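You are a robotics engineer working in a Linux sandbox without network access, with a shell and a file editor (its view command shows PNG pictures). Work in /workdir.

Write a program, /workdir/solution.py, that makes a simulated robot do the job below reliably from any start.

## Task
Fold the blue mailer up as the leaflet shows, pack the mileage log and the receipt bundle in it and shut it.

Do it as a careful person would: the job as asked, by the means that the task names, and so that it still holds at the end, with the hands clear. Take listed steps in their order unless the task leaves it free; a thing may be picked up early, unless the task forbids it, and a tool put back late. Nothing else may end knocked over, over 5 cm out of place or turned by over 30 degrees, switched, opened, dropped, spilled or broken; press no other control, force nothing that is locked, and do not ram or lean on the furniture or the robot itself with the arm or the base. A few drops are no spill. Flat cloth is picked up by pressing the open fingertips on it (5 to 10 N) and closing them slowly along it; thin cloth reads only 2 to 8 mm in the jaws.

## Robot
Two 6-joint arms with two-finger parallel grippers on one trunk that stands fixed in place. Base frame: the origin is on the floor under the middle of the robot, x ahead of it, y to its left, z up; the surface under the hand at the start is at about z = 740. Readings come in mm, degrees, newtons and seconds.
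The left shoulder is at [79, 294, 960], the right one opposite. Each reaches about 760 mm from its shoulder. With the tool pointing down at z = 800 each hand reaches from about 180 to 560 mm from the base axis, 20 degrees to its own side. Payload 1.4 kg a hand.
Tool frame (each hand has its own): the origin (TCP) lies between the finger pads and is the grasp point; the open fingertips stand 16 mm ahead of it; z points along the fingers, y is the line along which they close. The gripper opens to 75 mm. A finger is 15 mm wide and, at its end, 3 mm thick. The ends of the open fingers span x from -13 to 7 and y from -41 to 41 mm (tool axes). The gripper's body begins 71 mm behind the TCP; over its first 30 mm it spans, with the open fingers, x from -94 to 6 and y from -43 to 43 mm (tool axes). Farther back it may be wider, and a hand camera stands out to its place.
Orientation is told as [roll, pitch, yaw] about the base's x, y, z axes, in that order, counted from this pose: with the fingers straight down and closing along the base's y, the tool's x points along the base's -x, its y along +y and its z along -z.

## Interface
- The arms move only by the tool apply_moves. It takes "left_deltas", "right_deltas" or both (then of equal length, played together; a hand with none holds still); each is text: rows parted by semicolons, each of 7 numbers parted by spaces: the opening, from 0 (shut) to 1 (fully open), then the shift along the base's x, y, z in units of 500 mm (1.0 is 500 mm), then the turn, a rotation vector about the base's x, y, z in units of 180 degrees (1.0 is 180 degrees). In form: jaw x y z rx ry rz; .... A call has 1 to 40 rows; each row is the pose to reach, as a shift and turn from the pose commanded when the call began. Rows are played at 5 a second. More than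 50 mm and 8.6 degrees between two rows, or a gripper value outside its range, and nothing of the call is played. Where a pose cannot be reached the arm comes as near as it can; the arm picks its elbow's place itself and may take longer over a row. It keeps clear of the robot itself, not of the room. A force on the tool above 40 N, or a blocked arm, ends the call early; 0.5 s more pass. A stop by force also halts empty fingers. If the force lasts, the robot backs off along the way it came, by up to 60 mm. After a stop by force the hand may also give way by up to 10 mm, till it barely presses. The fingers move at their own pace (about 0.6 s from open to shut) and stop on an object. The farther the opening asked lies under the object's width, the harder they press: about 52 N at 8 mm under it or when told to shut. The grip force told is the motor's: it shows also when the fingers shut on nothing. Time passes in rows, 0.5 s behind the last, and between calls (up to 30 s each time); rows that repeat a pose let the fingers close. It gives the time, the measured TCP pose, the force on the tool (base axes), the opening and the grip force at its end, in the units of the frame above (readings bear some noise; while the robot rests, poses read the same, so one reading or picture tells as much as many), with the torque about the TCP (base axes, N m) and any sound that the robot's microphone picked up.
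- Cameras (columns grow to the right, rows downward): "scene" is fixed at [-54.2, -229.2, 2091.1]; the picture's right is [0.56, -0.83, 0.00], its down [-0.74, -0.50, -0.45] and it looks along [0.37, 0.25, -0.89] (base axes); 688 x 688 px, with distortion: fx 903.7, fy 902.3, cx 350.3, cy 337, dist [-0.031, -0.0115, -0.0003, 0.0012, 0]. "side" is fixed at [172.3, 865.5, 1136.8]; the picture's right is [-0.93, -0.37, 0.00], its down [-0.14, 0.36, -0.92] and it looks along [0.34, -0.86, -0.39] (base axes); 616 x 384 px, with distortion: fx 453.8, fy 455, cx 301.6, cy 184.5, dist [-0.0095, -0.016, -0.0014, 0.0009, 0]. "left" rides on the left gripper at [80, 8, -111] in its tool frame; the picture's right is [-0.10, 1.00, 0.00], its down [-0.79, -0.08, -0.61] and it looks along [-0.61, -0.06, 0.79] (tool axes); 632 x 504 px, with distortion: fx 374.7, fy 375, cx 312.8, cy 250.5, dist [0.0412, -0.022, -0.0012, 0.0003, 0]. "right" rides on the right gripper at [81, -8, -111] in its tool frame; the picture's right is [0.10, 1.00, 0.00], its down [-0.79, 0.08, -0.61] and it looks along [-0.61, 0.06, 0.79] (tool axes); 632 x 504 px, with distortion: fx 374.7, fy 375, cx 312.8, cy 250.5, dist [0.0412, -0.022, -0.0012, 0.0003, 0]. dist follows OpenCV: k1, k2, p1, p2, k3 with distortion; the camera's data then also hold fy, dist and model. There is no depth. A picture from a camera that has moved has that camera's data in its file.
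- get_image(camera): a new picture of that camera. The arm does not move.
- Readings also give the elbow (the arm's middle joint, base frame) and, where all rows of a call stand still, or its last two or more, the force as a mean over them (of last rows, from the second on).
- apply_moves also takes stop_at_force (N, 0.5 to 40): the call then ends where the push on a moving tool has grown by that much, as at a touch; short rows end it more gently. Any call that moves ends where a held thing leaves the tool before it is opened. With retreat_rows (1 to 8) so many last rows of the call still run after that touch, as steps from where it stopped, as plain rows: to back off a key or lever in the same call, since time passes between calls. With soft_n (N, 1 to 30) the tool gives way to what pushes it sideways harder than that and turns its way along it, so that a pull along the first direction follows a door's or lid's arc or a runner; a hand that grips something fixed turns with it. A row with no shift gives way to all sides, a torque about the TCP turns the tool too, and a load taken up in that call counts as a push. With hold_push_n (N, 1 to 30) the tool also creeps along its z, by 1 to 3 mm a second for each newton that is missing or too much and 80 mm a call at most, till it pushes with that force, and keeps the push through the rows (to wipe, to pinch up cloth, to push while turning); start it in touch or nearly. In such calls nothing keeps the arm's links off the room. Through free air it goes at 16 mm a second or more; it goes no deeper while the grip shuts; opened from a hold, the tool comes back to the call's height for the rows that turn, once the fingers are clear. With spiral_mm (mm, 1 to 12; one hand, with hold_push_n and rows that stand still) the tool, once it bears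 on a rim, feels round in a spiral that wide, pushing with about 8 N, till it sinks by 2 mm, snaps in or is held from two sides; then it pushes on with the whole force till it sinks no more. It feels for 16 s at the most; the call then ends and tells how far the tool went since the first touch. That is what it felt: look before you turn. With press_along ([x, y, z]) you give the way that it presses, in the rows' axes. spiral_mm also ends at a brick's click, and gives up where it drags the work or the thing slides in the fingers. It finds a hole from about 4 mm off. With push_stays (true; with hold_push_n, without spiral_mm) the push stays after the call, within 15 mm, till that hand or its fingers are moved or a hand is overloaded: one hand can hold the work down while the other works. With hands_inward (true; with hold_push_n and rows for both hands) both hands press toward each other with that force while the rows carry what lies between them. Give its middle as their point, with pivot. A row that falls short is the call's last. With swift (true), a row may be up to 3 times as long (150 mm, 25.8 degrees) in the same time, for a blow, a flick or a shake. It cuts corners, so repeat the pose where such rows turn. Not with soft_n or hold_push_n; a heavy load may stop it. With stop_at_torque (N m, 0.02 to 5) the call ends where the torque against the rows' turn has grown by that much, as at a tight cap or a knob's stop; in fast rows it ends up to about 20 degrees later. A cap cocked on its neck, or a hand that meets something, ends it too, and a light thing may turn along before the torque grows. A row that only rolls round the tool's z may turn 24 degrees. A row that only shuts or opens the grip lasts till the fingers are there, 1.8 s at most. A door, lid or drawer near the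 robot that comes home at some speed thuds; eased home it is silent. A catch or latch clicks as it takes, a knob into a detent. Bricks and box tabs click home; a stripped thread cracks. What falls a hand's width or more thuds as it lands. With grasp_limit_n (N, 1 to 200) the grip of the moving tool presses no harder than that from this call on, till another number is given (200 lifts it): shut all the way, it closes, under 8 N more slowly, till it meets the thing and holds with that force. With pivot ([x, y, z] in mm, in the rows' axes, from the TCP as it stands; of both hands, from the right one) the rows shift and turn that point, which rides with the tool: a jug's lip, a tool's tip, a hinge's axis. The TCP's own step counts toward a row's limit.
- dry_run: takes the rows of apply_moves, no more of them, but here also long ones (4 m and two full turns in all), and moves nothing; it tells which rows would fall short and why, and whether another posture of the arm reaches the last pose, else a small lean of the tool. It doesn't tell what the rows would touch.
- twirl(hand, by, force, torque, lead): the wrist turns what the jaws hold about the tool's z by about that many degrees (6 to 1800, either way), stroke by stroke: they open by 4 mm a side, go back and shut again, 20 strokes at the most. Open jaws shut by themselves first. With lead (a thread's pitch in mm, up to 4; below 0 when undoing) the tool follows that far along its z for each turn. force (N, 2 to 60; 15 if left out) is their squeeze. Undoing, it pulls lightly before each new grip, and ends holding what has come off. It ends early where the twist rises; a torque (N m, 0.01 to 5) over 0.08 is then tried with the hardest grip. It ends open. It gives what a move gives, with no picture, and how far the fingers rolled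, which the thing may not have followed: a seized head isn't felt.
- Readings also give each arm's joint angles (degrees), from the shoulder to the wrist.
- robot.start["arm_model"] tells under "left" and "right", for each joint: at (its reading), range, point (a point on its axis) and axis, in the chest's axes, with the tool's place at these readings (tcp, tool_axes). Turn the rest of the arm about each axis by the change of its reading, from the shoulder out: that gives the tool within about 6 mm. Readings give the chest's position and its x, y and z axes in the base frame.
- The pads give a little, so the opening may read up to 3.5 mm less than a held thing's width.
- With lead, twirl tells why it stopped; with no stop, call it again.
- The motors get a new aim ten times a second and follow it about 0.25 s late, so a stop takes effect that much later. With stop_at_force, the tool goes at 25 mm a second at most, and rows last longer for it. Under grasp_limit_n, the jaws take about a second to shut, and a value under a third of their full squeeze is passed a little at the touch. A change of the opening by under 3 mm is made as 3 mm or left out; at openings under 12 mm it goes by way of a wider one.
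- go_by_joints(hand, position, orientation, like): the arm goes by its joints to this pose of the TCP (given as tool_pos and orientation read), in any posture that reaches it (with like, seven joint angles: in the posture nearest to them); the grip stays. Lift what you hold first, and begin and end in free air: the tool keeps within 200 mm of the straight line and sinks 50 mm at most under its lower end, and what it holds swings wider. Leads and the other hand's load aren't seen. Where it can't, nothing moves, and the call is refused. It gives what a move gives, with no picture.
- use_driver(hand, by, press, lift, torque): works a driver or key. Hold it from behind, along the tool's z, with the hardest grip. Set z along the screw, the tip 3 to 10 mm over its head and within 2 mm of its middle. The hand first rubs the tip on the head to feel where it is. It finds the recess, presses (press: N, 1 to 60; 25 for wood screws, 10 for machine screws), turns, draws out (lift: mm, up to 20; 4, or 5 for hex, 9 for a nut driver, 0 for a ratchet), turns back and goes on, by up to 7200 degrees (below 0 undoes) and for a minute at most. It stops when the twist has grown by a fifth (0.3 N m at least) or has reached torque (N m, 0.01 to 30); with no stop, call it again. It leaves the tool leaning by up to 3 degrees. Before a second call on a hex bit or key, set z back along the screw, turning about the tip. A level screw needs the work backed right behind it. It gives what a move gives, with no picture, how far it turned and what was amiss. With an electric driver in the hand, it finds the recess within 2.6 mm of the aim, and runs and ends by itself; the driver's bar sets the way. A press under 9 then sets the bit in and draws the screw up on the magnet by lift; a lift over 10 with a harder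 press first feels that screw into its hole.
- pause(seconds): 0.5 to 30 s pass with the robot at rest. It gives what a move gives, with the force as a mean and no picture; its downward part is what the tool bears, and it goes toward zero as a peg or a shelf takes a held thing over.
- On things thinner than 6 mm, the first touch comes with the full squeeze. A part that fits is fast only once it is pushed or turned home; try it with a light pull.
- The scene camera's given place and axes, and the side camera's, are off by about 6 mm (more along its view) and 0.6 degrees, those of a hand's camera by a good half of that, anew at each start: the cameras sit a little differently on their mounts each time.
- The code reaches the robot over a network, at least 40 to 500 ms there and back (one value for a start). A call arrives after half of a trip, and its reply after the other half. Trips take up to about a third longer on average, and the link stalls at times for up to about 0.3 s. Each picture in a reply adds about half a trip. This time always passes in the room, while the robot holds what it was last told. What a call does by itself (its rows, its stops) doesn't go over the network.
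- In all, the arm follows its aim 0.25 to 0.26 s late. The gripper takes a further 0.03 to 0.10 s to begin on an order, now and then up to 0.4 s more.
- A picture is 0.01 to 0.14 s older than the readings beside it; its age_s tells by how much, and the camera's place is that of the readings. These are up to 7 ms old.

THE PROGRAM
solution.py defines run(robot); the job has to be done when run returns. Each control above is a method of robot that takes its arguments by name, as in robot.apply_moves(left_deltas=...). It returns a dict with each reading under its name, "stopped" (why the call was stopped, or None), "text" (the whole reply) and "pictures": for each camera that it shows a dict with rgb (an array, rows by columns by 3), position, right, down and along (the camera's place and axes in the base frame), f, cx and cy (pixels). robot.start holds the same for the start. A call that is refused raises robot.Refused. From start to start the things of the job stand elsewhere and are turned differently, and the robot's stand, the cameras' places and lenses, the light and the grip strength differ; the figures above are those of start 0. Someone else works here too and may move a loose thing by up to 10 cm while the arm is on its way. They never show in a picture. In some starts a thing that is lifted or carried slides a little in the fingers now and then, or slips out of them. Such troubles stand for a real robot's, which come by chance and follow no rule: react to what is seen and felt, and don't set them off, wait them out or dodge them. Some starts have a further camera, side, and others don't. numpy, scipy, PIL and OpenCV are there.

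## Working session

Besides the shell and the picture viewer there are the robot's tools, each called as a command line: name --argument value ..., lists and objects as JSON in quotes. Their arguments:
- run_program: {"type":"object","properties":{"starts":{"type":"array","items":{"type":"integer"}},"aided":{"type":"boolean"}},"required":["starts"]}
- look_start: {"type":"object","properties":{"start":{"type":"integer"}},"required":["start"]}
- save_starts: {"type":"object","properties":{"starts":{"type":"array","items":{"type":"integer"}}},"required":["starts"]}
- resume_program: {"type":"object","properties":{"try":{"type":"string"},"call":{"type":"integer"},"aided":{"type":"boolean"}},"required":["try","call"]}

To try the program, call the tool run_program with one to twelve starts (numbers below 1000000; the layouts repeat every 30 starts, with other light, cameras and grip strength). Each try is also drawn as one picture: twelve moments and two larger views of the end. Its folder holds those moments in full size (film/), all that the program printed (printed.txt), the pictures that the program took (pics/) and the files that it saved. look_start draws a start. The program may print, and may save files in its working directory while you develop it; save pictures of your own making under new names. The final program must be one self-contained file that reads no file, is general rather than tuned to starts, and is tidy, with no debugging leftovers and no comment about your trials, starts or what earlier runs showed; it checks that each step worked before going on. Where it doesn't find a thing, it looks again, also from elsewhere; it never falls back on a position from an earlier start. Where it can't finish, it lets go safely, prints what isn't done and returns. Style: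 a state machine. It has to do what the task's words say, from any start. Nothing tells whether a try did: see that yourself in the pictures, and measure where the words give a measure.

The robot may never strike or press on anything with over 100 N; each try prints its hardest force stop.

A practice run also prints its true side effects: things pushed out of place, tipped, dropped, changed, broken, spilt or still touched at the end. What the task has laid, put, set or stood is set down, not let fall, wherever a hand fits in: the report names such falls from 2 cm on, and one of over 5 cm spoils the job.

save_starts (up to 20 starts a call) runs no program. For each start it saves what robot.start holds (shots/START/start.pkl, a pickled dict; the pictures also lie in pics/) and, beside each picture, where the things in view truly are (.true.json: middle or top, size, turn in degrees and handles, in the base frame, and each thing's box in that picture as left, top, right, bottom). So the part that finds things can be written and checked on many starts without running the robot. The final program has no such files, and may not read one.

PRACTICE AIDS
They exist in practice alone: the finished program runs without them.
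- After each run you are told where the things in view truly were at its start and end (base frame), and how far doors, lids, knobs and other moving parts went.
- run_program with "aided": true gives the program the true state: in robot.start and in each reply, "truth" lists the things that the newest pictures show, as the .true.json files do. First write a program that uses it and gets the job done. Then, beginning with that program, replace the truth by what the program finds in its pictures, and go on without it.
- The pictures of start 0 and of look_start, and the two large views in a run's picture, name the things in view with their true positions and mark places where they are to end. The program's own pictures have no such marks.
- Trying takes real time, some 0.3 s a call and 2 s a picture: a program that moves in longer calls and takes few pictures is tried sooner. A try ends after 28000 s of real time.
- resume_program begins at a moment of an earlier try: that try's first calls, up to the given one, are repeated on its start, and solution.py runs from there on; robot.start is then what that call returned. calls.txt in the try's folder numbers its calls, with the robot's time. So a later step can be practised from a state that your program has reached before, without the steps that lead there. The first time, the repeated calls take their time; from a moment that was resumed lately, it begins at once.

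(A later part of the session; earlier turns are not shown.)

run_program --starts '[1,2,3,4,8,20]' --aided true

```text
start 1: the program ran to its end; ended at 820 s after 396 calls; force stops 0; side effects: none; picture: runs/094_start1/film.png
truly, at the start (base frame, mm): blue mailer middle [264.0, 173.0, 741.0], turned -101.0 degrees; mileage log middle [350.0, -213.0, 752.0], turned -119.0 degrees; blue mailer inside top [267.0, 173.0, 743.0], turned -101.0 degrees; receipt bundle middle [266.0, -159.0, 752.0], turned -128.0 degrees; records tray middle [308.0, -186.0, 745.0], turned -123.0 degrees; blue mailer right inner wall middle [230.0, 5.0, 741.0], turned to -0.0 degrees (shut 90.0, open 0.0); blue mailer back wall middle [336.0, 159.0, 741.0], turned to -0.0 degrees (shut 90.0, open 0.0); blue mailer front wall middle [191.0, 188.0, 741.0], turned to 0.0 degrees (shut 90.0, open 0.0); blue mailer right wall top middle [235.0, 34.0, 741.0], turned to -0.0 degrees (shut 90.0, open 0.0); blue mailer right back ear middle [315.0, 61.0, 741.0], turned to 0.0 degrees (shut 90.0, open 0.0); blue mailer left outer wall middle [285.0, 282.0, 741.0], turned to -0.0 degrees (shut 90.0, open 0.0); blue mailer left back ear middle [354.0, 257.0, 741.0], turned to 0.0 degrees (shut 90.0, open 0.0); blue mailer right lid wing middle [389.0, 55.0, 741.0], turned to 0.0 degrees (shut 90.0, open 0.0); blue mailer right outer wall middle [242.0, 65.0, 741.0], turned to -0.0 degrees (shut 90.0, open 0.0); blue mailer left front ear middle [212.0, 286.0, 741.0], turned to -0.0 degrees (shut 90.0, open 0.0); blue mailer lid middle [407.0, 144.0, 741.0], turned to -0.0 degrees (shut 90.0, open 0.0)
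truly, at the end (base frame, mm): blue mailer middle [381.0, 145.0, 741.0], turned -80.0 degrees; mileage log middle [390.0, 139.0, 751.0], turned -77.0 degrees; blue mailer inside top [385.0, 145.0, 743.0], turned -80.0 degrees; receipt bundle middle [396.0, 140.0, 767.0], turned -83.0 degrees; blue mailer left wall top middle [367.0, 224.0, 796.0], turned to 92.5 degrees (shut 90.0, open 0.0); blue mailer left front ear middle [341.0, 219.0, 768.0], turned to 89.4 degrees (shut 90.0, open 0.0); blue mailer left outer wall middle [366.0, 227.0, 769.0], turned to 89.5 degrees (shut 90.0, open 0.0); blue mailer left inner wall middle [368.0, 220.0, 770.0], turned to 86.8 degrees (shut 90.0, open 0.0); blue mailer left lid wing middle [370.0, 214.0, 775.0], turned to 94.2 degrees (shut 90.0, open 0.0); blue mailer left back ear middle [393.0, 228.0, 767.0], turned to 89.4 degrees (shut 90.0, open 0.0); records tray middle [308.0, -186.0, 745.0], turned -123.0 degrees; blue mailer lid middle [381.0, 145.0, 794.0], turned to 91.5 degrees (shut 90.0, open 0.0); blue mailer front wall middle [335.0, 136.0, 769.0], turned to 89.1 degrees (shut 90.0, open 0.0); blue mailer tuck flap middle [338.0, 137.0, 768.0], turned to 88.0 degrees (shut 90.0, open 0.0); blue mailer back wall middle [426.0, 153.0, 769.0], turned to 91.4 degrees (shut 90.0, open 0.0); blue mailer right wall top middle [395.0, 66.0, 796.0], turned to 94.8 degrees (shut 90.0, open 0.0)
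truly, parts that move: blue mailer right inner wall turns from 90 (shut) to 0 (open) degrees: -0 at the start, -1.3 to 110.8 on the way, 84.5 at the end; blue mailer back wall turns from 90 (shut) to 0 (open) degrees: -0 at the start, -0.6 to 155.5 on the way, 91.4 at the end; blue mailer front wall turns from 90 (shut) to 0 (open) degrees: 0 at the start, 0 to 104.5 on the way, 89.1 at the end; blue mailer right wall top turns from 90 (shut) to 0 (open) degrees: -0 at the start, -0 to 99.2 on the way, 94.8 at the end; blue mailer right back ear turns from 90 (shut) to 0 (open) degrees: 0 at the start, -60.4 to 155.7 on the way, 89.4 at the end; blue mailer left outer wall turns from 90 (shut) to 0 (open) degrees: -0 at the start, -0 to 90.5 on the way, 89.5 at the end; blue mailer left back ear turns from 90 (shut) to 0 (open) degrees: 0 at the start, -60.4 to 156 on the way, 89.4 at the end; blue mailer right lid wing turns from 90 (shut) to 0 (open) degrees: 0 at the start, 0 to 159 on the way, 94 at the end

start 2: the program ran to its end; ended at 523 s after 253 calls; force stops 0; side effects: records log is still touched; picture: runs/094_start2/film.png
truly, at the start (base frame, mm): blue mailer middle [271.0, 93.0, 741.0], turned -75.0 degrees; mileage log middle [469.0, -384.0, 752.0], turned -115.0 degrees; blue mailer inside top [275.0, 94.0, 743.0], turned -75.0 degrees; receipt bundle middle [381.0, -336.0, 752.0], turned -124.0 degrees; blue mailer front wall middle [200.0, 74.0, 741.0], turned to 0.0 degrees (shut 90.0, open 0.0); blue mailer right outer wall middle [301.0, -14.0, 741.0], turned to -0.0 degrees (shut 90.0, open 0.0); blue mailer back wall middle [343.0, 112.0, 741.0], turned to -0.0 degrees (shut 90.0, open 0.0); blue mailer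 right front ear middle [228.0, -23.0, 741.0], turned to -0.0 degrees (shut 90.0, open 0.0); blue mailer right back ear middle [368.0, 15.0, 741.0], turned to 0.0 degrees (shut 90.0, open 0.0); blue mailer right wall top middle [309.0, -44.0, 741.0], turned to -0.0 degrees (shut 90.0, open 0.0); blue mailer right inner wall middle [316.0, -73.0, 741.0], turned to -0.0 degrees (shut 90.0, open 0.0); blue mailer left outer wall middle [242.0, 200.0, 741.0], turned to -0.0 degrees (shut 90.0, open 0.0); blue mailer left front ear middle [175.0, 170.0, 741.0], turned to -0.0 degrees (shut 90.0, open 0.0); blue mailer left back ear middle [315.0, 208.0, 741.0], turned to 0.0 degrees (shut 90.0, open 0.0); blue mailer lid middle [413.0, 131.0, 741.0], turned to -0.0 degrees (shut 90.0, open 0.0); blue mailer right lid wing middle [437.0, 43.0, 741.0], turned to 0.0 degrees (shut 90.0, open 0.0)
truly, at the end (base frame, mm): blue mailer middle [344.0, 130.0, 742.0], turned -94.0 degrees; mileage log middle [461.0, -361.0, 821.0], turned -128.0 degrees; blue mailer inside top [348.0, 130.0, 743.0], turned -94.0 degrees; receipt bundle middle [381.0, -336.0, 752.0], turned -124.0 degrees; records tray middle [425.0, -360.0, 745.0], turned -119.0 degrees; blue mailer left lid wing middle [400.0, 218.0, 841.0], turned to -0.5 degrees (shut 90.0, open 0.0); blue mailer left wall top middle [350.0, 210.0, 796.0], turned to 90.5 degrees (shut 90.0, open 0.0); blue mailer left outer wall middle [351.0, 213.0, 769.0], turned to 89.5 degrees (shut 90.0, open 0.0); blue mailer tuck flap middle [395.0, 126.0, 910.0], turned to -0.0 degrees (shut 90.0, open 0.0); blue mailer lid middle [393.0, 126.0, 841.0], turned to -1.3 degrees (shut 90.0, open 0.0); blue mailer front wall middle [298.0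, 134.0, 769.0], turned to 89.9 degrees (shut 90.0, open 0.0); blue mailer back wall middle [391.0, 127.0, 769.0], turned to 89.3 degrees (shut 90.0, open 0.0); blue mailer right lid wing middle [386.0, 35.0, 841.0], turned to 0.0 degrees (shut 90.0, open 0.0); blue mailer right wall top middle [338.0, 50.0, 796.0], turned to 94.9 degrees (shut 90.0, open 0.0); blue mailer right inner wall middle [339.0, 54.0, 769.0], turned to 84.4 degrees (shut 90.0, open 0.0); blue mailer right outer wall middle [338.0, 47.0, 769.0], turned to 89.5 degrees (shut 90.0, open 0.0)
truly, parts that move: blue mailer front wall turns from 90 (shut) to 0 (open) degrees: 0 at the start, 0 to 105 on the way, 89.9 at the end; blue mailer right outer wall turns from 90 (shut) to 0 (open) degrees: -0 at the start, -0.3 to 90.4 on the way, 89.5 at the end; blue mailer back wall turns from 90 (shut) to 0 (open) degrees: -0 at the start, -0.3 to 154.2 on the way, 89.3 at the end; blue mailer right front ear turns from 90 (shut) to 0 (open) degrees: -0 at the start, -0 to 162 on the way, 89.4 at the end; blue mailer right back ear turns from 90 (shut) to 0 (open) degrees: 0 at the start, -60.2 to 152.2 on the way, 89.4 at the end; blue mailer right wall top turns from 90 (shut) to 0 (open) degrees: -0 at the start, -0 to 99.2 on the way, 94.9 at the end; blue mailer right inner wall turns from 90 (shut) to 0 (open) degrees: -0 at the start, -0.2 to 110.8 on the way, 84.4 at the end; blue mailer left outer wall turns from 90 (shut) to 0 (open) degrees: -0 at the start, -3.3 to 90.5 on the way, 89.5 at the end

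start 3: the program ran to its end; ended at 758 s after 334 calls; force stops 1, the hardest at 43 N; side effects: none; picture: runs/094_start3/film.png
truly, at the start (base frame, mm): blue mailer middle [390.0, 187.0, 741.0], turned -76.0 degrees; mileage log middle [455.0, -292.0, 752.0], turned -152.0 degrees; blue mailer inside top [394.0, 188.0, 743.0], turned -76.0 degrees; receipt bundle middle [415.0, -201.0, 752.0], turned -161.0 degrees; blue mailer front wall middle [318.0, 169.0, 741.0], turned to 0.0 degrees (shut 90.0, open 0.0); blue mailer left front ear middle [295.0, 266.0, 741.0], turned to -0.0 degrees (shut 90.0, open 0.0); blue mailer left outer wall middle [363.0, 295.0, 741.0], turned to -0.0 degrees (shut 90.0, open 0.0); blue mailer right front ear middle [344.0, 72.0, 741.0], turned to -0.0 degrees (shut 90.0, open 0.0); blue mailer back wall middle [462.0, 205.0, 741.0], turned to -0.0 degrees (shut 90.0, open 0.0); blue mailer right outer wall middle [417.0, 79.0, 741.0], turned to -0.0 degrees (shut 90.0, open 0.0); blue mailer left wall top middle [356.0, 324.0, 741.0], turned to -0.0 degrees (shut 90.0, open 0.0); blue mailer left back ear middle [436.0, 301.0, 741.0], turned to 0.0 degrees (shut 90.0, open 0.0); blue mailer right wall top middle [424.0, 49.0, 741.0], turned to -0.0 degrees (shut 90.0, open 0.0); blue mailer right back ear middle [484.0, 108.0, 741.0], turned to 0.0 degrees (shut 90.0, open 0.0); blue mailer left inner wall middle [348.0, 354.0, 741.0], turned to -0.0 degrees (shut 90.0, open 0.0); blue mailer right inner wall middle [432.0, 20.0, 741.0], turned to -0.0 degrees (shut 90.0, open 0.0)
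truly, at the end (base frame, mm): blue mailer middle [384.0, 233.0, 741.0], turned -84.0 degrees; mileage log middle [455.0, -292.0, 752.0], turned -152.0 degrees; blue mailer inside top [388.0, 233.0, 743.0], turned -84.0 degrees; receipt bundle middle [415.0, -201.0, 752.0], turned -161.0 degrees; blue mailer left inner wall middle [371.0, 349.0, 795.0], turned to 44.6 degrees (shut 90.0, open 0.0); blue mailer left wall top middle [370.0, 365.0, 770.0], turned to 55.4 degrees (shut 90.0, open 0.0); blue mailer left front ear middle [334.0, 307.0, 774.0], turned to 93.0 degrees (shut 90.0, open 0.0); blue mailer left lid wing middle [442.0, 331.0, 839.0], turned to 0.1 degrees (shut 90.0, open 0.0); blue mailer left outer wall middle [372.0, 340.0, 754.0], turned to 26.9 degrees (shut 90.0, open 0.0); blue mailer left back ear middle [408.0, 315.0, 771.0], turned to 90.5 degrees (shut 90.0, open 0.0); blue mailer tuck flap middle [468.0, 241.0, 906.0], turned to 0.4 degrees (shut 90.0, open 0.0); blue mailer front wall middle [324.0, 226.0, 765.0], turned to 60.3 degrees (shut 90.0, open 0.0); blue mailer lid middle [452.0, 240.0, 839.0], turned to -0.8 degrees (shut 90.0, open 0.0); blue mailer back wall middle [436.0, 238.0, 769.0], turned to 77.5 degrees (shut 90.0, open 0.0); records tray middle [435.0, -247.0, 745.0], turned -156.0 degrees; blue mailer right lid wing middle [462.0, 148.0, 839.0], turned to -0.0 degrees (shut 90.0, open 0.0)
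truly, parts that move: blue mailer front wall turns from 90 (shut) to 0 (open) degrees: 0 at the start, 0 to 105.1 on the way, 60.3 at the end; blue mailer left front ear turns from 90 (shut) to 0 (open) degrees: -0 at the start, -0 to 158.4 on the way, 93 at the end; blue mailer left outer wall turns from 90 (shut) to 0 (open) degrees: -0 at the start, -3.3 to 90.4 on the way, 26.9 at the end; blue mailer right front ear turns from 90 (shut) to 0 (open) degrees: -0 at the start, -0 to -0 on the way, -0 at the end; blue mailer back wall turns from 90 (shut) to 0 (open) degrees: -0 at the start, -0.6 to 152.7 on the way, 77.5 at the end; blue mailer right outer wall turns from 90 (shut) to 0 (open) degrees: -0 at the start, -0.3 to 0.5 on the way, 0.2 at the end; blue mailer left wall top turns from 90 (shut) to 0 (open) degrees: -0 at the start, -0.2 to 105.5 on the way, 55.4 at the end; blue mailer left back ear turns from 90 (shut) to 0 (open) degrees: 0 at the start, -51.2 to 153 on the way, 90.5 at the end

start 4: the program ran to its end; ended at 743 s after 348 calls; force stops 0; side effects: none; picture: runs/094_start4/film.png
truly, at the start (base frame, mm): blue mailer middle [269.0, 81.0, 741.0], turned -62.0 degrees; mileage log middle [377.0, -315.0, 752.0], turned 174.0 degrees; blue mailer inside top [272.0, 83.0, 743.0], turned -62.0 degrees; receipt bundle middle [394.0, -216.0, 752.0], turned 165.0 degrees; records tray middle [385.0, -266.0, 745.0], turned 170.0 degrees; blue mailer right inner wall middle [351.0, -70.0, 741.0], turned to -0.0 degrees (shut 90.0, open 0.0); blue mailer right wall top middle [336.0, -43.0, 741.0], turned to -0.0 degrees (shut 90.0, open 0.0); blue mailer right front ear middle [253.0, -41.0, 741.0], turned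 to -0.0 degrees (shut 90.0, open 0.0); blue mailer right outer wall middle [322.0, -16.0, 741.0], turned to -0.0 degrees (shut 90.0, open 0.0); blue mailer left lid wing middle [354.0, 232.0, 741.0], turned to 0.0 degrees (shut 90.0, open 0.0); blue mailer right back ear middle [380.0, 28.0, 741.0], turned to 0.0 degrees (shut 90.0, open 0.0); blue mailer left back ear middle [285.0, 204.0, 741.0], turned to 0.0 degrees (shut 90.0, open 0.0); blue mailer front wall middle [204.0, 46.0, 741.0], turned to 0.0 degrees (shut 90.0, open 0.0); blue mailer left inner wall middle [187.0, 233.0, 741.0], turned to -0.0 degrees (shut 90.0, open 0.0); blue mailer tuck flap middle [458.0, 184.0, 741.0], turned to -0.0 degrees (shut 90.0, open 0.0); blue mailer right lid wing middle [441.0, 70.0, 741.0], turned to 0.0 degrees (shut 90.0, open 0.0)
truly, at the end (base frame, mm): blue mailer middle [398.0, 130.0, 741.0], turned -82.0 degrees; mileage log middle [408.0, 131.0, 751.0], turned -82.0 degrees; blue mailer inside top [402.0, 130.0, 743.0], turned -82.0 degrees; receipt bundle middle [403.0, 134.0, 767.0], turned -82.0 degrees; blue mailer left wall top middle [386.0, 209.0, 797.0], turned to 90.2 degrees (shut 90.0, open 0.0); records tray middle [385.0, -266.0, 745.0], turned 170.0 degrees; blue mailer left front ear middle [360.0, 205.0, 768.0], turned to 89.4 degrees (shut 90.0, open 0.0); blue mailer left outer wall middle [386.0, 212.0, 769.0], turned to 89.5 degrees (shut 90.0, open 0.0); blue mailer left inner wall middle [387.0, 205.0, 770.0], turned to 89.1 degrees (shut 90.0, open 0.0); blue mailer left lid wing middle [389.0, 201.0, 775.0], turned to 89.2 degrees (shut 90.0, open 0.0); blue mailer left back ear middle [412.0, 213.0, 767.0], turned to 89.4 degrees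 (shut 90.0, open 0.0); blue mailer lid middle [398.0, 130.0, 794.0], turned to 91.5 degrees (shut 90.0, open 0.0); blue mailer front wall middle [351.0, 123.0, 769.0], turned to 89.1 degrees (shut 90.0, open 0.0); blue mailer tuck flap middle [354.0, 123.0, 768.0], turned to 88.0 degrees (shut 90.0, open 0.0); blue mailer back wall middle [443.0, 136.0, 769.0], turned to 91.4 degrees (shut 90.0, open 0.0); blue mailer right wall top middle [409.0, 50.0, 796.0], turned to 94.5 degrees (shut 90.0, open 0.0)
truly, parts that move: blue mailer right inner wall turns from 90 (shut) to 0 (open) degrees: -0 at the start, -0.3 to 109.1 on the way, 84.7 at the end; blue mailer right wall top turns from 90 (shut) to 0 (open) degrees: -0 at the start, -0 to 98.8 on the way, 94.5 at the end; blue mailer right front ear turns from 90 (shut) to 0 (open) degrees: -0 at the start, -0 to 157.3 on the way, 89.4 at the end; blue mailer right outer wall turns from 90 (shut) to 0 (open) degrees: -0 at the start, -1.9 to 90.4 on the way, 89.5 at the end; blue mailer left lid wing turns from 90 (shut) to 0 (open) degrees: 0 at the start, -0.2 to 157.9 on the way, 89.2 at the end; blue mailer right back ear turns from 90 (shut) to 0 (open) degrees: 0 at the start, -59.6 to 155.3 on the way, 89.4 at the end; blue mailer left back ear turns from 90 (shut) to 0 (open) degrees: 0 at the start, -59.6 to 152.4 on the way, 89.4 at the end; blue mailer front wall turns from 90 (shut) to 0 (open) degrees: 0 at the start, 0 to 104.9 on the way, 89.1 at the end

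start 8: the program ran to its end; ended at 859 s after 368 calls; force stops 0; side effects: none; picture: runs/094_start8/film.png
truly, at the start (base frame, mm): blue mailer middle [240.0, 17.0, 741.0], turned -102.0 degrees; mileage log middle [404.0, -377.0, 752.0], turned -123.0 degrees; blue mailer inside top [244.0, 16.0, 743.0], turned -102.0 degrees; receipt bundle middle [325.0, -316.0, 752.0], turned -132.0 degrees; blue mailer back wall middle [312.0, 1.0, 741.0], turned to -0.0 degrees (shut 90.0, open 0.0); blue mailer right back ear middle [289.0, -96.0, 741.0], turned to 0.0 degrees (shut 90.0, open 0.0); blue mailer right outer wall middle [216.0, -92.0, 741.0], turned to -0.0 degrees (shut 90.0, open 0.0); blue mailer right wall top middle [210.0, -122.0, 741.0], turned to -0.0 degrees (shut 90.0, open 0.0); blue mailer lid middle [383.0, -14.0, 741.0], turned to -0.0 degrees (shut 90.0, open 0.0); blue mailer front wall middle [168.0, 33.0, 741.0], turned to 0.0 degrees (shut 90.0, open 0.0); blue mailer right lid wing middle [363.0, -104.0, 741.0], turned to 0.0 degrees (shut 90.0, open 0.0); blue mailer right front ear middle [148.0, -65.0, 741.0], turned to -0.0 degrees (shut 90.0, open 0.0); blue mailer right inner wall middle [203.0, -151.0, 741.0], turned to -0.0 degrees (shut 90.0, open 0.0); blue mailer left back ear middle [332.0, 99.0, 741.0], turned to 0.0 degrees (shut 90.0, open 0.0); blue mailer left outer wall middle [264.0, 125.0, 741.0], turned to -0.0 degrees (shut 90.0, open 0.0); blue mailer left lid wing middle [403.0, 75.0, 741.0], turned to 0.0 degrees (shut 90.0, open 0.0)
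truly, at the end (base frame, mm): blue mailer middle [379.0, 135.0, 741.0], turned -81.0 degrees; records tray middle [364.0, -347.0, 745.0], turned -127.0 degrees; blue mailer left wall top middle [367.0, 215.0, 796.0], turned to 90.7 degrees (shut 90.0, open 0.0); blue mailer left outer wall middle [366.0, 218.0, 769.0], turned to 89.5 degrees (shut 90.0, open 0.0); blue mailer left lid wing middle [367.0, 206.0, 785.0], turned to 93.0 degrees (shut 90.0, open 0.0); blue mailer lid middle [381.0, 136.0, 805.0], turned to 80.0 degrees (shut 90.0, open 0.0); blue mailer tuck flap middle [337.0, 129.0, 789.0], turned to 97.3 degrees (shut 90.0, open 0.0); blue mailer front wall middle [332.0, 129.0, 769.0], turned to 89.2 degrees (shut 90.0, open 0.0); blue mailer back wall middle [425.0, 142.0, 769.0], turned to 89.5 degrees (shut 90.0, open 0.0); blue mailer right lid wing middle [389.0, 64.0, 785.0], turned to 90.3 degrees (shut 90.0, open 0.0); blue mailer right wall top middle [391.0, 56.0, 796.0], turned to 93.8 degrees (shut 90.0, open 0.0); blue mailer right outer wall middle [391.0, 53.0, 769.0], turned to 89.5 degrees (shut 90.0, open 0.0)
truly, parts that move: blue mailer back wall turns from 90 (shut) to 0 (open) degrees: -0 at the start, -0.7 to 155.1 on the way, 89.5 at the end; blue mailer right back ear turns from 90 (shut) to 0 (open) degrees: 0 at the start, -61.5 to 146.9 on the way, 89.4 at the end; blue mailer right outer wall turns from 90 (shut) to 0 (open) degrees: -0 at the start, -2.4 to 90.4 on the way, 89.5 at the end; blue mailer right wall top turns from 90 (shut) to 0 (open) degrees: -0 at the start, -0 to 99.2 on the way, 93.8 at the end; blue mailer lid turns from 90 (shut) to 0 (open) degrees: -0 at the start, -4.2 to 80.7 on the way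, 80 at the end; blue mailer front wall turns from 90 (shut) to 0 (open) degrees: 0 at the start, -0.7 to 104.2 on the way, 89.2 at the end; blue mailer right lid wing turns from 90 (shut) to 0 (open) degrees: 0 at the start, 0 to 152.6 on the way, 90.3 at the end; blue mailer right front ear turns from 90 (shut) to 0 (open) degrees: -0 at the start, -0 to 157.6 on the way, 89.4 at the end

start 20: the program ran to its end; ended at 644 s after 304 calls; force stops 2, the hardest at 42 N; side effects: none; picture: runs/094_start20/film.png
truly, at the start (base frame, mm): blue mailer middle [389.0, 226.0, 741.0], turned -56.0 degrees; mileage log middle [447.0, -178.0, 752.0], turned 111.0 degrees; blue mailer inside top [392.0, 228.0, 743.0], turned -56.0 degrees; receipt bundle middle [543.0, -149.0, 752.0], turned 102.0 degrees; blue mailer front wall middle [328.0, 184.0, 741.0], turned to 0.0 degrees (shut 90.0, open 0.0); blue mailer left front ear middle [272.0, 268.0, 741.0], turned to -0.0 degrees (shut 90.0, open 0.0); blue mailer left outer wall middle [326.0, 318.0, 741.0], turned to -0.0 degrees (shut 90.0, open 0.0); blue mailer left wall top middle [309.0, 343.0, 741.0], turned to -0.0 degrees (shut 90.0, open 0.0); blue mailer back wall middle [450.0, 268.0, 741.0], turned to -0.0 degrees (shut 90.0, open 0.0); blue mailer left back ear middle [392.0, 349.0, 741.0], turned to 0.0 degrees (shut 90.0, open 0.0); blue mailer left inner wall middle [292.0, 368.0, 741.0], turned to -0.0 degrees (shut 90.0, open 0.0); blue mailer right front ear middle [385.0, 103.0, 741.0], turned to -0.0 degrees (shut 90.0, open 0.0); blue mailer right outer wall middle [451.0, 134.0, 741.0], turned to -0.0 degrees (shut 90.0, open 0.0); blue mailer right back ear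 middle [505.0, 184.0, 741.0], turned to 0.0 degrees (shut 90.0, open 0.0); blue mailer right wall top middle [469.0, 109.0, 741.0], turned to -0.0 degrees (shut 90.0, open 0.0); blue mailer left lid wing middle [458.0, 384.0, 741.0], turned to 0.0 degrees (shut 90.0, open 0.0)
truly, at the end (base frame, mm): blue mailer middle [409.0, 229.0, 741.0], turned -88.0 degrees; mileage log middle [447.0, -178.0, 752.0], turned 111.0 degrees; blue mailer inside top [413.0, 230.0, 743.0], turned -88.0 degrees; receipt bundle middle [543.0, -149.0, 752.0], turned 102.0 degrees; blue mailer left inner wall middle [404.0, 343.0, 797.0], turned to 35.0 degrees (shut 90.0, open 0.0); blue mailer left wall top middle [403.0, 360.0, 773.0], turned to 64.0 degrees (shut 90.0, open 0.0); blue mailer left front ear middle [363.0, 308.0, 774.0], turned to 89.6 degrees (shut 90.0, open 0.0); blue mailer left lid wing middle [456.0, 323.0, 841.0], turned to 0.5 degrees (shut 90.0, open 0.0); blue mailer left outer wall middle [404.0, 337.0, 756.0], turned to 30.4 degrees (shut 90.0, open 0.0); blue mailer left back ear middle [433.0, 311.0, 768.0], turned to 89.3 degrees (shut 90.0, open 0.0); blue mailer tuck flap middle [463.0, 232.0, 910.0], turned to -0.0 degrees (shut 90.0, open 0.0); blue mailer front wall middle [349.0, 227.0, 765.0], turned to 59.8 degrees (shut 90.0, open 0.0); blue mailer lid middle [460.0, 231.0, 841.0], turned to -1.1 degrees (shut 90.0, open 0.0); blue mailer back wall middle [456.0, 231.0, 769.0], turned to 88.0 degrees (shut 90.0, open 0.0); blue mailer right lid wing middle [463.0, 140.0, 841.0], turned to 0.0 degrees (shut 90.0, open 0.0); blue mailer right front ear middle [353.0, 127.0, 764.0], turned to -0.0 degrees (shut 90.0, open 0.0)
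truly, parts that move: blue mailer front wall turns from 90 (shut) to 0 (open) degrees: 0 at the start, 0 to 104.6 on the way, 59.8 at the end; blue mailer left front ear turns from 90 (shut) to 0 (open) degrees: -0 at the start, -0 to 156.3 on the way, 89.6 at the end; blue mailer left outer wall turns from 90 (shut) to 0 (open) degrees: -0 at the start, -1.2 to 90.4 on the way, 30.4 at the end; blue mailer left wall top turns from 90 (shut) to 0 (open) degrees: -0 at the start, -1.8 to 111.4 on the way, 64 at the end; blue mailer back wall turns from 90 (shut) to 0 (open) degrees: -0 at the start, -0.2 to 155.2 on the way, 88 at the end; blue mailer left back ear turns from 90 (shut) to 0 (open) degrees: 0 at the start, -59.5 to 152.6 on the way, 89.3 at the end; blue mailer left inner wall turns from 90 (shut) to 0 (open) degrees: -0 at the start, -0 to 89.4 on the way, 35 at the end; blue mailer right front ear turns from 90 (shut) to 0 (open) degrees: -0 at the start, -0 to -0 on the way, -0 at the end
```

```bash
cd /workdir; W=240 ./ll 094
```

```text
== 094_start1
!! bw take_hold take_hold>hold_base>pinch_base>go call 31 snap 12
[TROUBLE] t=66 box [346, 117, 947] 55 tilt 5 
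Trouble in trying to fold up the back wall: the right hand finds no clear way to [261.   2. 952.]
!! bw take_hold take_hold>hold_base>pinch_base>go call 59 snap 20
[TROUBLE] t=112 box [347, 117, 946] 55 tilt 4 lfe=1 lbe=1 llw=1 low=6 rbe=1
Trouble in trying to fold up the back wall: the right hand finds no clear way to [265.   5. 933.]
[bw]224 [fw]260 [lears]317 [lraise]342 [rbw]351 [llock]387 [rears]459 [rraise]491 (click 533.2) [rlock]544 [log]592 [bundle]620 [rwing]658 [tuck]683 [lwing]735 [shut]820 
The mailer is folded, packed and shut.
== 094_start2
[bw]144 [fw]182 [lears]240 [lraise]266 [rbw]276 (click 311.3) [llock]320 [rears]395 [rraise]424 (click 461.9) [rlock]473 
   >> 507.1 ['right hand out of reach, approached as far as the arm can: row 4 (row 4: joint 6 at its end (1 is at the shoulder); short by 11.0 mm and 5.0 degrees)']
!! log work work>work>pack>move call 219 snap 49
[TROUBLE] t=507 box [344, 130, 742] -4 tilt 0 fw=90 bw=89 l=-1 low=90 lwt=90 row=90 rwt=95 riw=84
Trouble in trying to pack the mileage log: a move was cut short: out of reach
!! log back_off back_off>withdraw>put_back>move>order_for call 224 snap 53
[TROUBLE] t=509 box [344, 130, 742] -4 tilt 0 fw=90 bw=89 l=-1 low=90 lwt=90 row=90 rwt=95 riw=84
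Trouble in trying to pack the mileage log: the right hand cannot reach [ 456. -363.  863.]
   >> 513.1 ['right hand out of reach, approached as far as the arm can: row 1 (row 1: joint 6 at its end (1 is at the shoulder); short by 11.0 mm and 7.0 degrees)']
!! log search search>search>park>go>move call 232 snap 58
[TROUBLE] t=513 box [344, 130, 742] -4 tilt 0 fw=90 bw=89 l=-1 low=90 lwt=90 row=90 rwt=95 riw=84
Trouble in trying to pack the mileage log: a move was cut short: out of reach
   >> 517.1 ['right hand out of reach, approached as far as the arm can: row 1 (row 1: joint 6 at its end (1 is at the shoulder); short by 9.0 mm and 4.0 degrees)']
!! log search search>search>park>go>move call 240 snap 63
[TROUBLE] t=517 box [344, 130, 742] -4 tilt 0 fw=90 bw=89 l=-1 low=90 lwt=90 row=90 rwt=95 riw=84
Trouble in trying to pack the mileage log: a move was cut short: out of reach
   >> 521.1 ['right hand out of reach, approached as far as the arm can: row 1 (row 1: joint 6 at its end (1 is at the shoulder); short by 8.0 mm and 4.0 degrees)']
!! log search search>search>park>go>move call 248 snap 68
[TROUBLE] t=521 box [344, 130, 742] -4 tilt 0 fw=90 bw=89 l=-1 low=90 lwt=90 row=90 rwt=95 riw=84
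Trouble in trying to pack the mileage log: a move was cut short: out of reach
Not done: pack the mileage log, pack the receipt bundle, fold the right wing, fold the tuck flap, fold the left wing, shut the lid
== 094_start20
[bw]144 [fw]183 [lears]242 [lraise]269 [rbw]279 
   >> 303.5 ['stopped in row 11 (left hand): the force on the tool passed its limit at 40 N (the readings are from after the stop); the commanded pose is now the me']
!! llock work work>work>lock_wall>seat_tab>move call 123 snap 32
[TROUBLE] t=304 box [379, 237, 742] 4 tilt 0 fw=88 bw=91 l=1 lfe=90 low=90 lwt=79 liw=89 rbe=-23 row=1
Trouble in trying to lock the left side: a move was cut short: stopped in row 11 (left hand): the force on the tool passed its limit at 40 N (the readings are from after the stop); the commanded pose is now the measured one
   >> 334.9 ['stopped in row 11 (left hand): the force on the tool passed its limit at 42 N (the readings are from after the stop); the commanded pose is now the me']
!! llock work work>work>lock_wall>seat_tab>move call 140 snap 37
[TROUBLE] t=335 box [410, 224, 742] -1 tilt 0 fw=85 bw=89 lfe=92 lbe=87 low=61 lwt=68 liw=46 rbe=-23
Trouble in trying to lock the left side: a move was cut short: stopped in row 11 (left hand): the force on the tool passed its limit at 42 N (the readings are from after the stop); the commanded pose is now the measured one
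!! llock work work>work call 191 snap 42
[TROUBLE] t=433 box [410, 224, 742] -1 tilt 0 fw=85 bw=89 l=-1 lfe=77 lbe=89 low=28 lwt=61 liw=35
Trouble in trying to lock the left side: the check fails
!! llock work work>work call 241 snap 47
[TROUBLE] t=529 box [410, 223, 742] -1 tilt 0 fw=85 bw=89 l=-1 lfe=76 lbe=89 low=27 lwt=63 liw=35
Trouble in trying to lock the left side: the check fails
!! llock work work>work call 291 snap 52
[TROUBLE] t=624 box [410, 222, 742] -1 tilt 0 fw=85 bw=89 l=-1 lfe=90 lbe=89 low=31 lwt=64 liw=35
Trouble in trying to lock the left side: the check fails
Not done: lock the left side, turn in the right ears, raise the right side, lock the right side, pack the mileage log, pack the receipt bundle, fold the right wing, fold the tuck flap, fold the left wing, shut the lid
== 094_start3
[bw]147 [fw]188 [lears]250 [lraise]278 [rbw]289 
!! llock work work>work call 154 snap 32
[TROUBLE] t=391 box [367, 238, 741] 4 tilt 0 fw=92 bw=86 lfe=89 lbe=89 low=51 lwt=41 liw=69 rbe=-26
Trouble in trying to lock the left side: the check fails
   >> 422.3 ['stopped in row 9 (left hand): the force on the tool passed its limit at 43 N (the readings are from after the stop); the commanded pose is now the mea']
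!! llock work work>work>lock_wall>seat_tab>move call 170 snap 37
[TROUBLE] t=422 box [383, 230, 742] -1 tilt 0 fw=91 bw=87 l=-1 lfe=89 lbe=85 low=57 lwt=53 liw=67 rbe=-26
Trouble in trying to lock the left side: a move was cut short: stopped in row 9 (left hand): the force on the tool passed its limit at 43 N (the readings are from after the stop); the commanded pose is now the measured one
!! llock work work>work call 221 snap 42
[TROUBLE] t=528 box [383, 229, 742] 0 tilt 0 fw=91 bw=77 l=-1 lfe=107 lbe=101 low=24 lwt=89 liw=84 rbe=-26
Trouble in trying to lock the left side: the check fails
!! llock work work>work call 271 snap 47
[TROUBLE] t=632 box [381, 231, 742] 0 tilt 1 fw=91 bw=77 l=-1 lfe=99 lbe=96 low=22 lwt=87 liw=85 rbe=-26
Trouble in trying to lock the left side: the check fails
!! llock work work>work call 321 snap 52
[TROUBLE] t=736 box [380, 231, 742] 0 tilt 1 fw=90 bw=77 lfe=97 lbe=95 low=23 lwt=89 liw=86 rbe=-26
Trouble in trying to lock the left side: the check fails
Not done: lock the left side, turn in the right ears, raise the right side, lock the right side, pack the mileage log, pack the receipt bundle, fold the right wing, fold the tuck flap, fold the left wing, shut the lid
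== 094_start4
[bw]133 [fw]170 [lears]227 [lraise]254 [rbw]263 (click 298.5) [llock]307 [rears]380 [rraise]408 (click 445.4) [rlock]456 [log]506 [bundle]536 [rwing]575 [tuck]600 [lwing]658 [shut]742 
The mailer is folded, packed and shut.
== 094_start8
[bw]145 [fw]186 [lears]246 [lraise]273 [rbw]284 (click 317.6) [llock]327 [rears]404 [rraise]434 (click 482.7) [rlock]494 [log]552 [bundle]583 [rwing]626 [tuck]653 [lwing]710 
!! shut work work>work call 349 snap 86
[TROUBLE] t=805 box [378, 136, 741] 9 tilt 0 fw=89 bw=90 l=79 tf=98 llw=93 low=90 lwt=91 rlw=90 row=90 rwt=94
Trouble in trying to shut the lid: the check fails
[shut]858 
The mailer is folded, packed and shut.
```

```bash
cd /workdir; export S='s/\.0([],])/\1/g'; W=230 ./lg 094 | awk '/094_start20/{p=1} /094_start4/{p=0} p' | grep -v "^Trouble\|^Not done" | awk '/^.workdir/{n=0} {n++} n<34' ; python3 dev/sheet.py -r 094_start20 -s 30 40 -n 4 -w 450
```

```text
/workdir/runs/094_start20
  look 9 scene 258/258 at [381.  227.4 741.5] 35 tilt 0  | TRUE box [389, 226, 741] 34 tilt 0  
  look 10 left 79/79 at [382.4 227.2 741.5] 35 tilt 0  | TRUE box [389, 226, 741] 34 tilt 0  
  look 11 left 31/44 at [344.7 118.1 947.1] 55 tilt 5  | TRUE box [349, 119, 946] 54 tilt 5  
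  grip pinch_base right w=2.2 F=53.8
  look 12 scene 212/226 at [ 388.2   27.5 1150.5] 88 tilt 63  | TRUE box [394, 28, 1151] 93 tilt 63  
  look 13 left 58/63 at [ 393.9   23.6 1152.5] 88 tilt 62  | TRUE box [394, 27, 1151] 93 tilt 63  
   >> 117.7 ['stopped in row 2 (left hand): LEFT']
  look 14 scene 317/317 at [426.2  42.2 963.7] 44 tilt 43 bw=85 lbe=-30 rbe=-31 | TRUE box [431, 38, 967] 25 tilt 43 bw=84 lbe=-30 rbe=-30 
[bw] t=144 box [431, 38, 967] 25 tilt 43 bw=84 lbe=-30 rbe=-30
  look 16 scene 316/318 at [423.8  40.5 965.6] 44 tilt 44 bw=85 lbe=-30 rbe=-31 | TRUE box [428, 36, 970] 25 tilt 44 bw=84 lbe=-30 rbe=-30 
  look 17 left 116/123 at [423.8  39.5 967.6] 44 tilt 44 bw=83 lbe=-29 rbe=-31 | TRUE box [428, 37, 970] 25 tilt 44 bw=84 lbe=-30 rbe=-30 
  grip fold_front_wall left w=2.4 F=54.2
  grip fold_front_wall right w=2.2 F=54.0
  look 18 scene 263/279 at [ 443.1   23.2 1002.3] 23 tilt 38 fw=51 bw=81 lbe=-30 rbe=-31 | TRUE box [447, 20, 1006] 32 tilt 38 fw=52 bw=80 lbe=-30 rbe=-30 
[fw] t=183 box [447, 20, 1006] 32 tilt 38 fw=52 bw=80 lbe=-30 rbe=-30
  look 20 scene 238/248 at [371.6 240.2 741.5] 11 tilt 0 fw=88 bw=81 lbe=-30 rbe=-27 | TRUE box [378, 239, 742] 10 tilt 1 fw=90 bw=80 lbe=-23 low=1 rbe=-24 | ERR lbe-7
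  look 21 left 71/74 at [371.8 240.6 741.5] 11 tilt 0 fw=88 bw=79 lbe=-23 rbe=-27 | TRUE box [378, 239, 742] 10 tilt 1 fw=90 bw=80 lbe=-23 low=1 rbe=-24 
  look 22 left 120/127 at [372.5 239.1 741.5] 11 tilt 0 fw=89 bw=73 lbe=89 rbe=-27 | TRUE box [378, 238, 742] 10 tilt 0 fw=90 bw=73 lbe=89 
  look 23 left 122/160 at [370.  238.2 741.5] 11 tilt 0 fw=90 bw=72 lbe=89 rbe=-27 | TRUE box [378, 238, 741] 10 tilt 0 fw=90 bw=73 lbe=89 rbe=-24 
  look 24 left 84/93 at [373.7 238.9 741.5] 11 tilt 0 fw=89 bw=72 lfe=82 lbe=90 rbe=-27 | TRUE box [378, 238, 741] 10 tilt 0 fw=90 bw=73 lfe=92 lbe=89 rbe=-24 | ERR lfe-10
[lears] t=242 box [378, 238, 741] 10 tilt 0 fw=90 bw=73 lfe=92 lbe=89 rbe=-24
  look 26 scene 269/278 at [355.6 106.9 840.1] 12 tilt 20 fw=48 bw=75 lfe=82 lbe=90 rbe=-29 | TRUE box [361, 106, 841] 12 tilt 20 fw=46 bw=77 lfe=92 lbe=89 rbe=-23 | ERR lfe-9
  look 27 left 120/129 at [355.3 106.7 840.5] 12 tilt 20 fw=47 bw=75 lfe=82 lbe=89 rbe=-28 | TRUE box [361, 106, 841] 12 tilt 20 fw=46 bw=77 lfe=92 rbe=-23 | ERR lfe-10
  grip raise_strip left w=2.4 F=54.1
  look 28 left 118/143 at [372.6 240.6 741.5] 4 tilt 0 fw=89 bw=76 lfe=82 lbe=89 low=41 rbe=-28 | TRUE box [378, 237, 743] 4 tilt 1 fw=88 bw=77 lfe=92 low=40 liw=1 rbe=-23 | ERR lfe-10
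[lraise] t=269 box [378, 237, 743] 4 tilt 1 fw=88 bw=77 lfe=92 low=40 liw=1 rbe=-23
  look 30 left 174/192 at [372.5 238.  741.5] 4 tilt 0 fw=89 bw=91 lfe=90 lbe=88 low=40 rbe=-28 | TRUE box [378, 237, 742] 4 tilt 1 fw=88 bw=91 l=1 lfe=92 liw=1 rbe=-23 
[rbw] t=279 box [378, 237, 742] 4 tilt 1 fw=88 bw=91 l=1 lfe=92 liw=1 rbe=-23
   >> 303.5 ['stopped in row 11 (left hand): the force on the tool passed its limit at 40 N (the readings are from after the stop); the commanded pose is now the me']
!! llock work work>work>lock_wall>seat_tab>move call 123 snap 32
[TROUBLE] t=304 box [379, 237, 742] 4 tilt 0 fw=88 bw=91 l=1 lfe=90 low=90 lwt=79 liw=89 rbe=-23 row=1
  look 36 left 105/124 at [372.3 236.6 741.5] 5 tilt 0 fw=90 bw=89 lfe=91 lbe=88 low=53 lwt=51 liw=55 rbe=-29 | TRUE box [377, 239, 743] 4 tilt 1 fw=88 bw=89 lfe=89 low=52 lwt=58 liw=50 rbe=-23 row=1 | ERR lwt-7
/workdir/runs/094_start3
  look 9 scene 164/173 at [389.8 186.9 741.5] 14 tilt 0  | TRUE box [390, 187, 741] 14 tilt 0  
  look 10 left 79/80 at [391.3 186.4 741.5] 14 tilt 0  | TRUE box [390, 187, 741] 14 tilt 0  
  look 11 left 33/41 at [346.7 118.7 948.9] 56 tilt 5  | TRUE box [346, 119, 951] 55 tilt 4  
  grip pinch_base right w=2.2 F=49.5
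  look 12 scene 0/0 at [ 395.6   25.2 1150.6] 86 tilt 63  | TRUE box [394, 26, 1148] 93 tilt 62  
  look 13 left 57/60 at [ 399.1   23.  1151.1] 87 tilt 62  | TRUE box [394, 26, 1149] 93 tilt 62  
  look 14 scene 256/261 at [422.4  36.  965. ] 44 tilt 44 bw=84 lbe=-27 rbe=-28 | TRUE box [421, 38, 968] 26 tilt 44 bw=84 lbe=-27 rbe=-27 
[bw] t=147 box [421, 38, 968] 26 tilt 44 bw=84 lbe=-27 rbe=-27
  look 16 scene 254/259 at [424.6  37.6 971. ] 44 tilt 44 bw=84 lbe=-27 rbe=-28 | TRUE box [423, 41, 975] 26 tilt 44 bw=84 lbe=-27 rbe=-27 
  look 17 left 123/127 at [425.3  37.  970.3] 44 tilt 44 bw=84 lbe=-27 rbe=-28 | TRUE box [423, 41, 975] 26 tilt 44 bw=84 lbe=-27 rbe=-27 
  grip fold_front_wall left w=2.5 F=50.4
  grip fold_front_wall right w=2.2 F=49.9
  look 18 scene 162/167 at [ 440.4   24.3 1007.1] 23 tilt 39 fw=52 bw=82 lbe=-28 rbe=-28 | TRUE box [439, 26, 1008] 33 tilt 39 fw=52 bw=80 lbe=-27 rbe=-27 
[fw] t=188 box [439, 26, 1008] 33 tilt 39 fw=52 bw=80 lbe=-27 rbe=-27
  look 20 scene 98/105 at [370.8 241.6 741.5] 10 tilt 0 fw=88 bw=80 lbe=-27 rbe=-27 | TRUE box [368, 242, 741] 10 tilt 0 fw=88 bw=80 lbe=-21 rbe=-27 
  look 21 left 67/72 at [371.6 241.6 741.5] 10 tilt 0 fw=88 bw=79 lbe=-21 rbe=-27 | TRUE box [368, 242, 741] 10 tilt 0 fw=88 bw=80 lbe=-21 rbe=-27 
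  look 22 left 117/133 at [373.1 241.5 741.5] 11 tilt 0 fw=87 bw=75 lbe=90 rbe=-27 | TRUE box [368, 242, 741] 10 tilt 0 fw=88 bw=75 lbe=89 
  look 23 left 126/163 at [371.7 240.9 741.5] 11 tilt 0 fw=88 bw=73 lbe=89 rbe=-27 | TRUE box [368, 242, 741] 10 tilt 0 fw=88 bw=75 lbe=89 rbe=-27 
  look 24 left 89/96 at [373.7 240.9 741.5] 11 tilt 0 fw=86 bw=74 lfe=86 lbe=89 rbe=-27 | TRUE box [368, 242, 741] 10 tilt 0 fw=88 bw=75 lfe=93 lbe=89 rbe=-27 | ERR lfe-7
[lears] t=250 box [368, 242, 741] 10 tilt 0 fw=88 bw=75 lfe=93 lbe=89 rbe=-27
  look 26 scene 173/189 at [355.3 106.4 834.5] 13 tilt 19 fw=45 bw=77 lfe=86 lbe=89 rbe=-27 | TRUE box [352, 109, 839] 12 tilt 20 fw=46 bw=78 lfe=93 lbe=89 rbe=-26 | ERR lfe-7
  look 27 left 115/122 at [355.4 106.7 837.3] 13 tilt 20 fw=44 bw=76 lfe=86 lbe=89 rbe=-27 | TRUE box [352, 109, 839] 12 tilt 20 fw=46 bw=78 lfe=93 rbe=-26 | ERR lfe-7
  grip raise_strip left w=2.5 F=49.9
  look 28 left 114/145 at [372.3 240.  741.5] 4 tilt 0 fw=91 bw=77 lfe=86 lbe=89 low=41 rbe=-27 | TRUE box [367, 240, 742] 4 tilt 0 fw=92 bw=78 lfe=93 low=41 liw=1 rbe=-26 
[lraise] t=278 box [367, 240, 742] 4 tilt 0 fw=92 bw=78 lfe=93 low=41 liw=1 rbe=-26
  look 30 left 160/195 at [372.2 238.6 741.5] 4 tilt 0 fw=91 bw=91 lfe=90 lbe=88 low=41 rbe=-27 | TRUE box [366, 240, 741] 4 tilt 0 fw=92 bw=90 liw=1 rbe=-26 
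[rbw] t=289 box [366, 240, 741] 4 tilt 0 fw=92 bw=90 liw=1 rbe=-26
!! llock work work>work call 154 snap 32
[TROUBLE] t=391 box [367, 238, 741] 4 tilt 0 fw=92 bw=86 lfe=89 lbe=89 low=51 lwt=41 liw=69 rbe=-26
  look 36 left 112/127 at [372.7 238.2 741.5] 5 tilt 0 fw=91 bw=86 lfe=90 lbe=88 low=51 lwt=54 liw=55 rbe=-27 | TRUE box [367, 238, 741] 4 tilt 0 fw=92 bw=86 lfe=89 lbe=89 low=51 lwt=41 liw=69 rbe=-26 | ERR lwt+13 liw-14
   >> 422.3 ['stopped in row 9 (left hand): the force on the tool passed its limit at 43 N (the readings are from after the stop); the commanded pose is now the mea']
!! llock work work>work>lock_wall>seat_tab>move call 170 snap 37
/workdir/runs/094_start20
```

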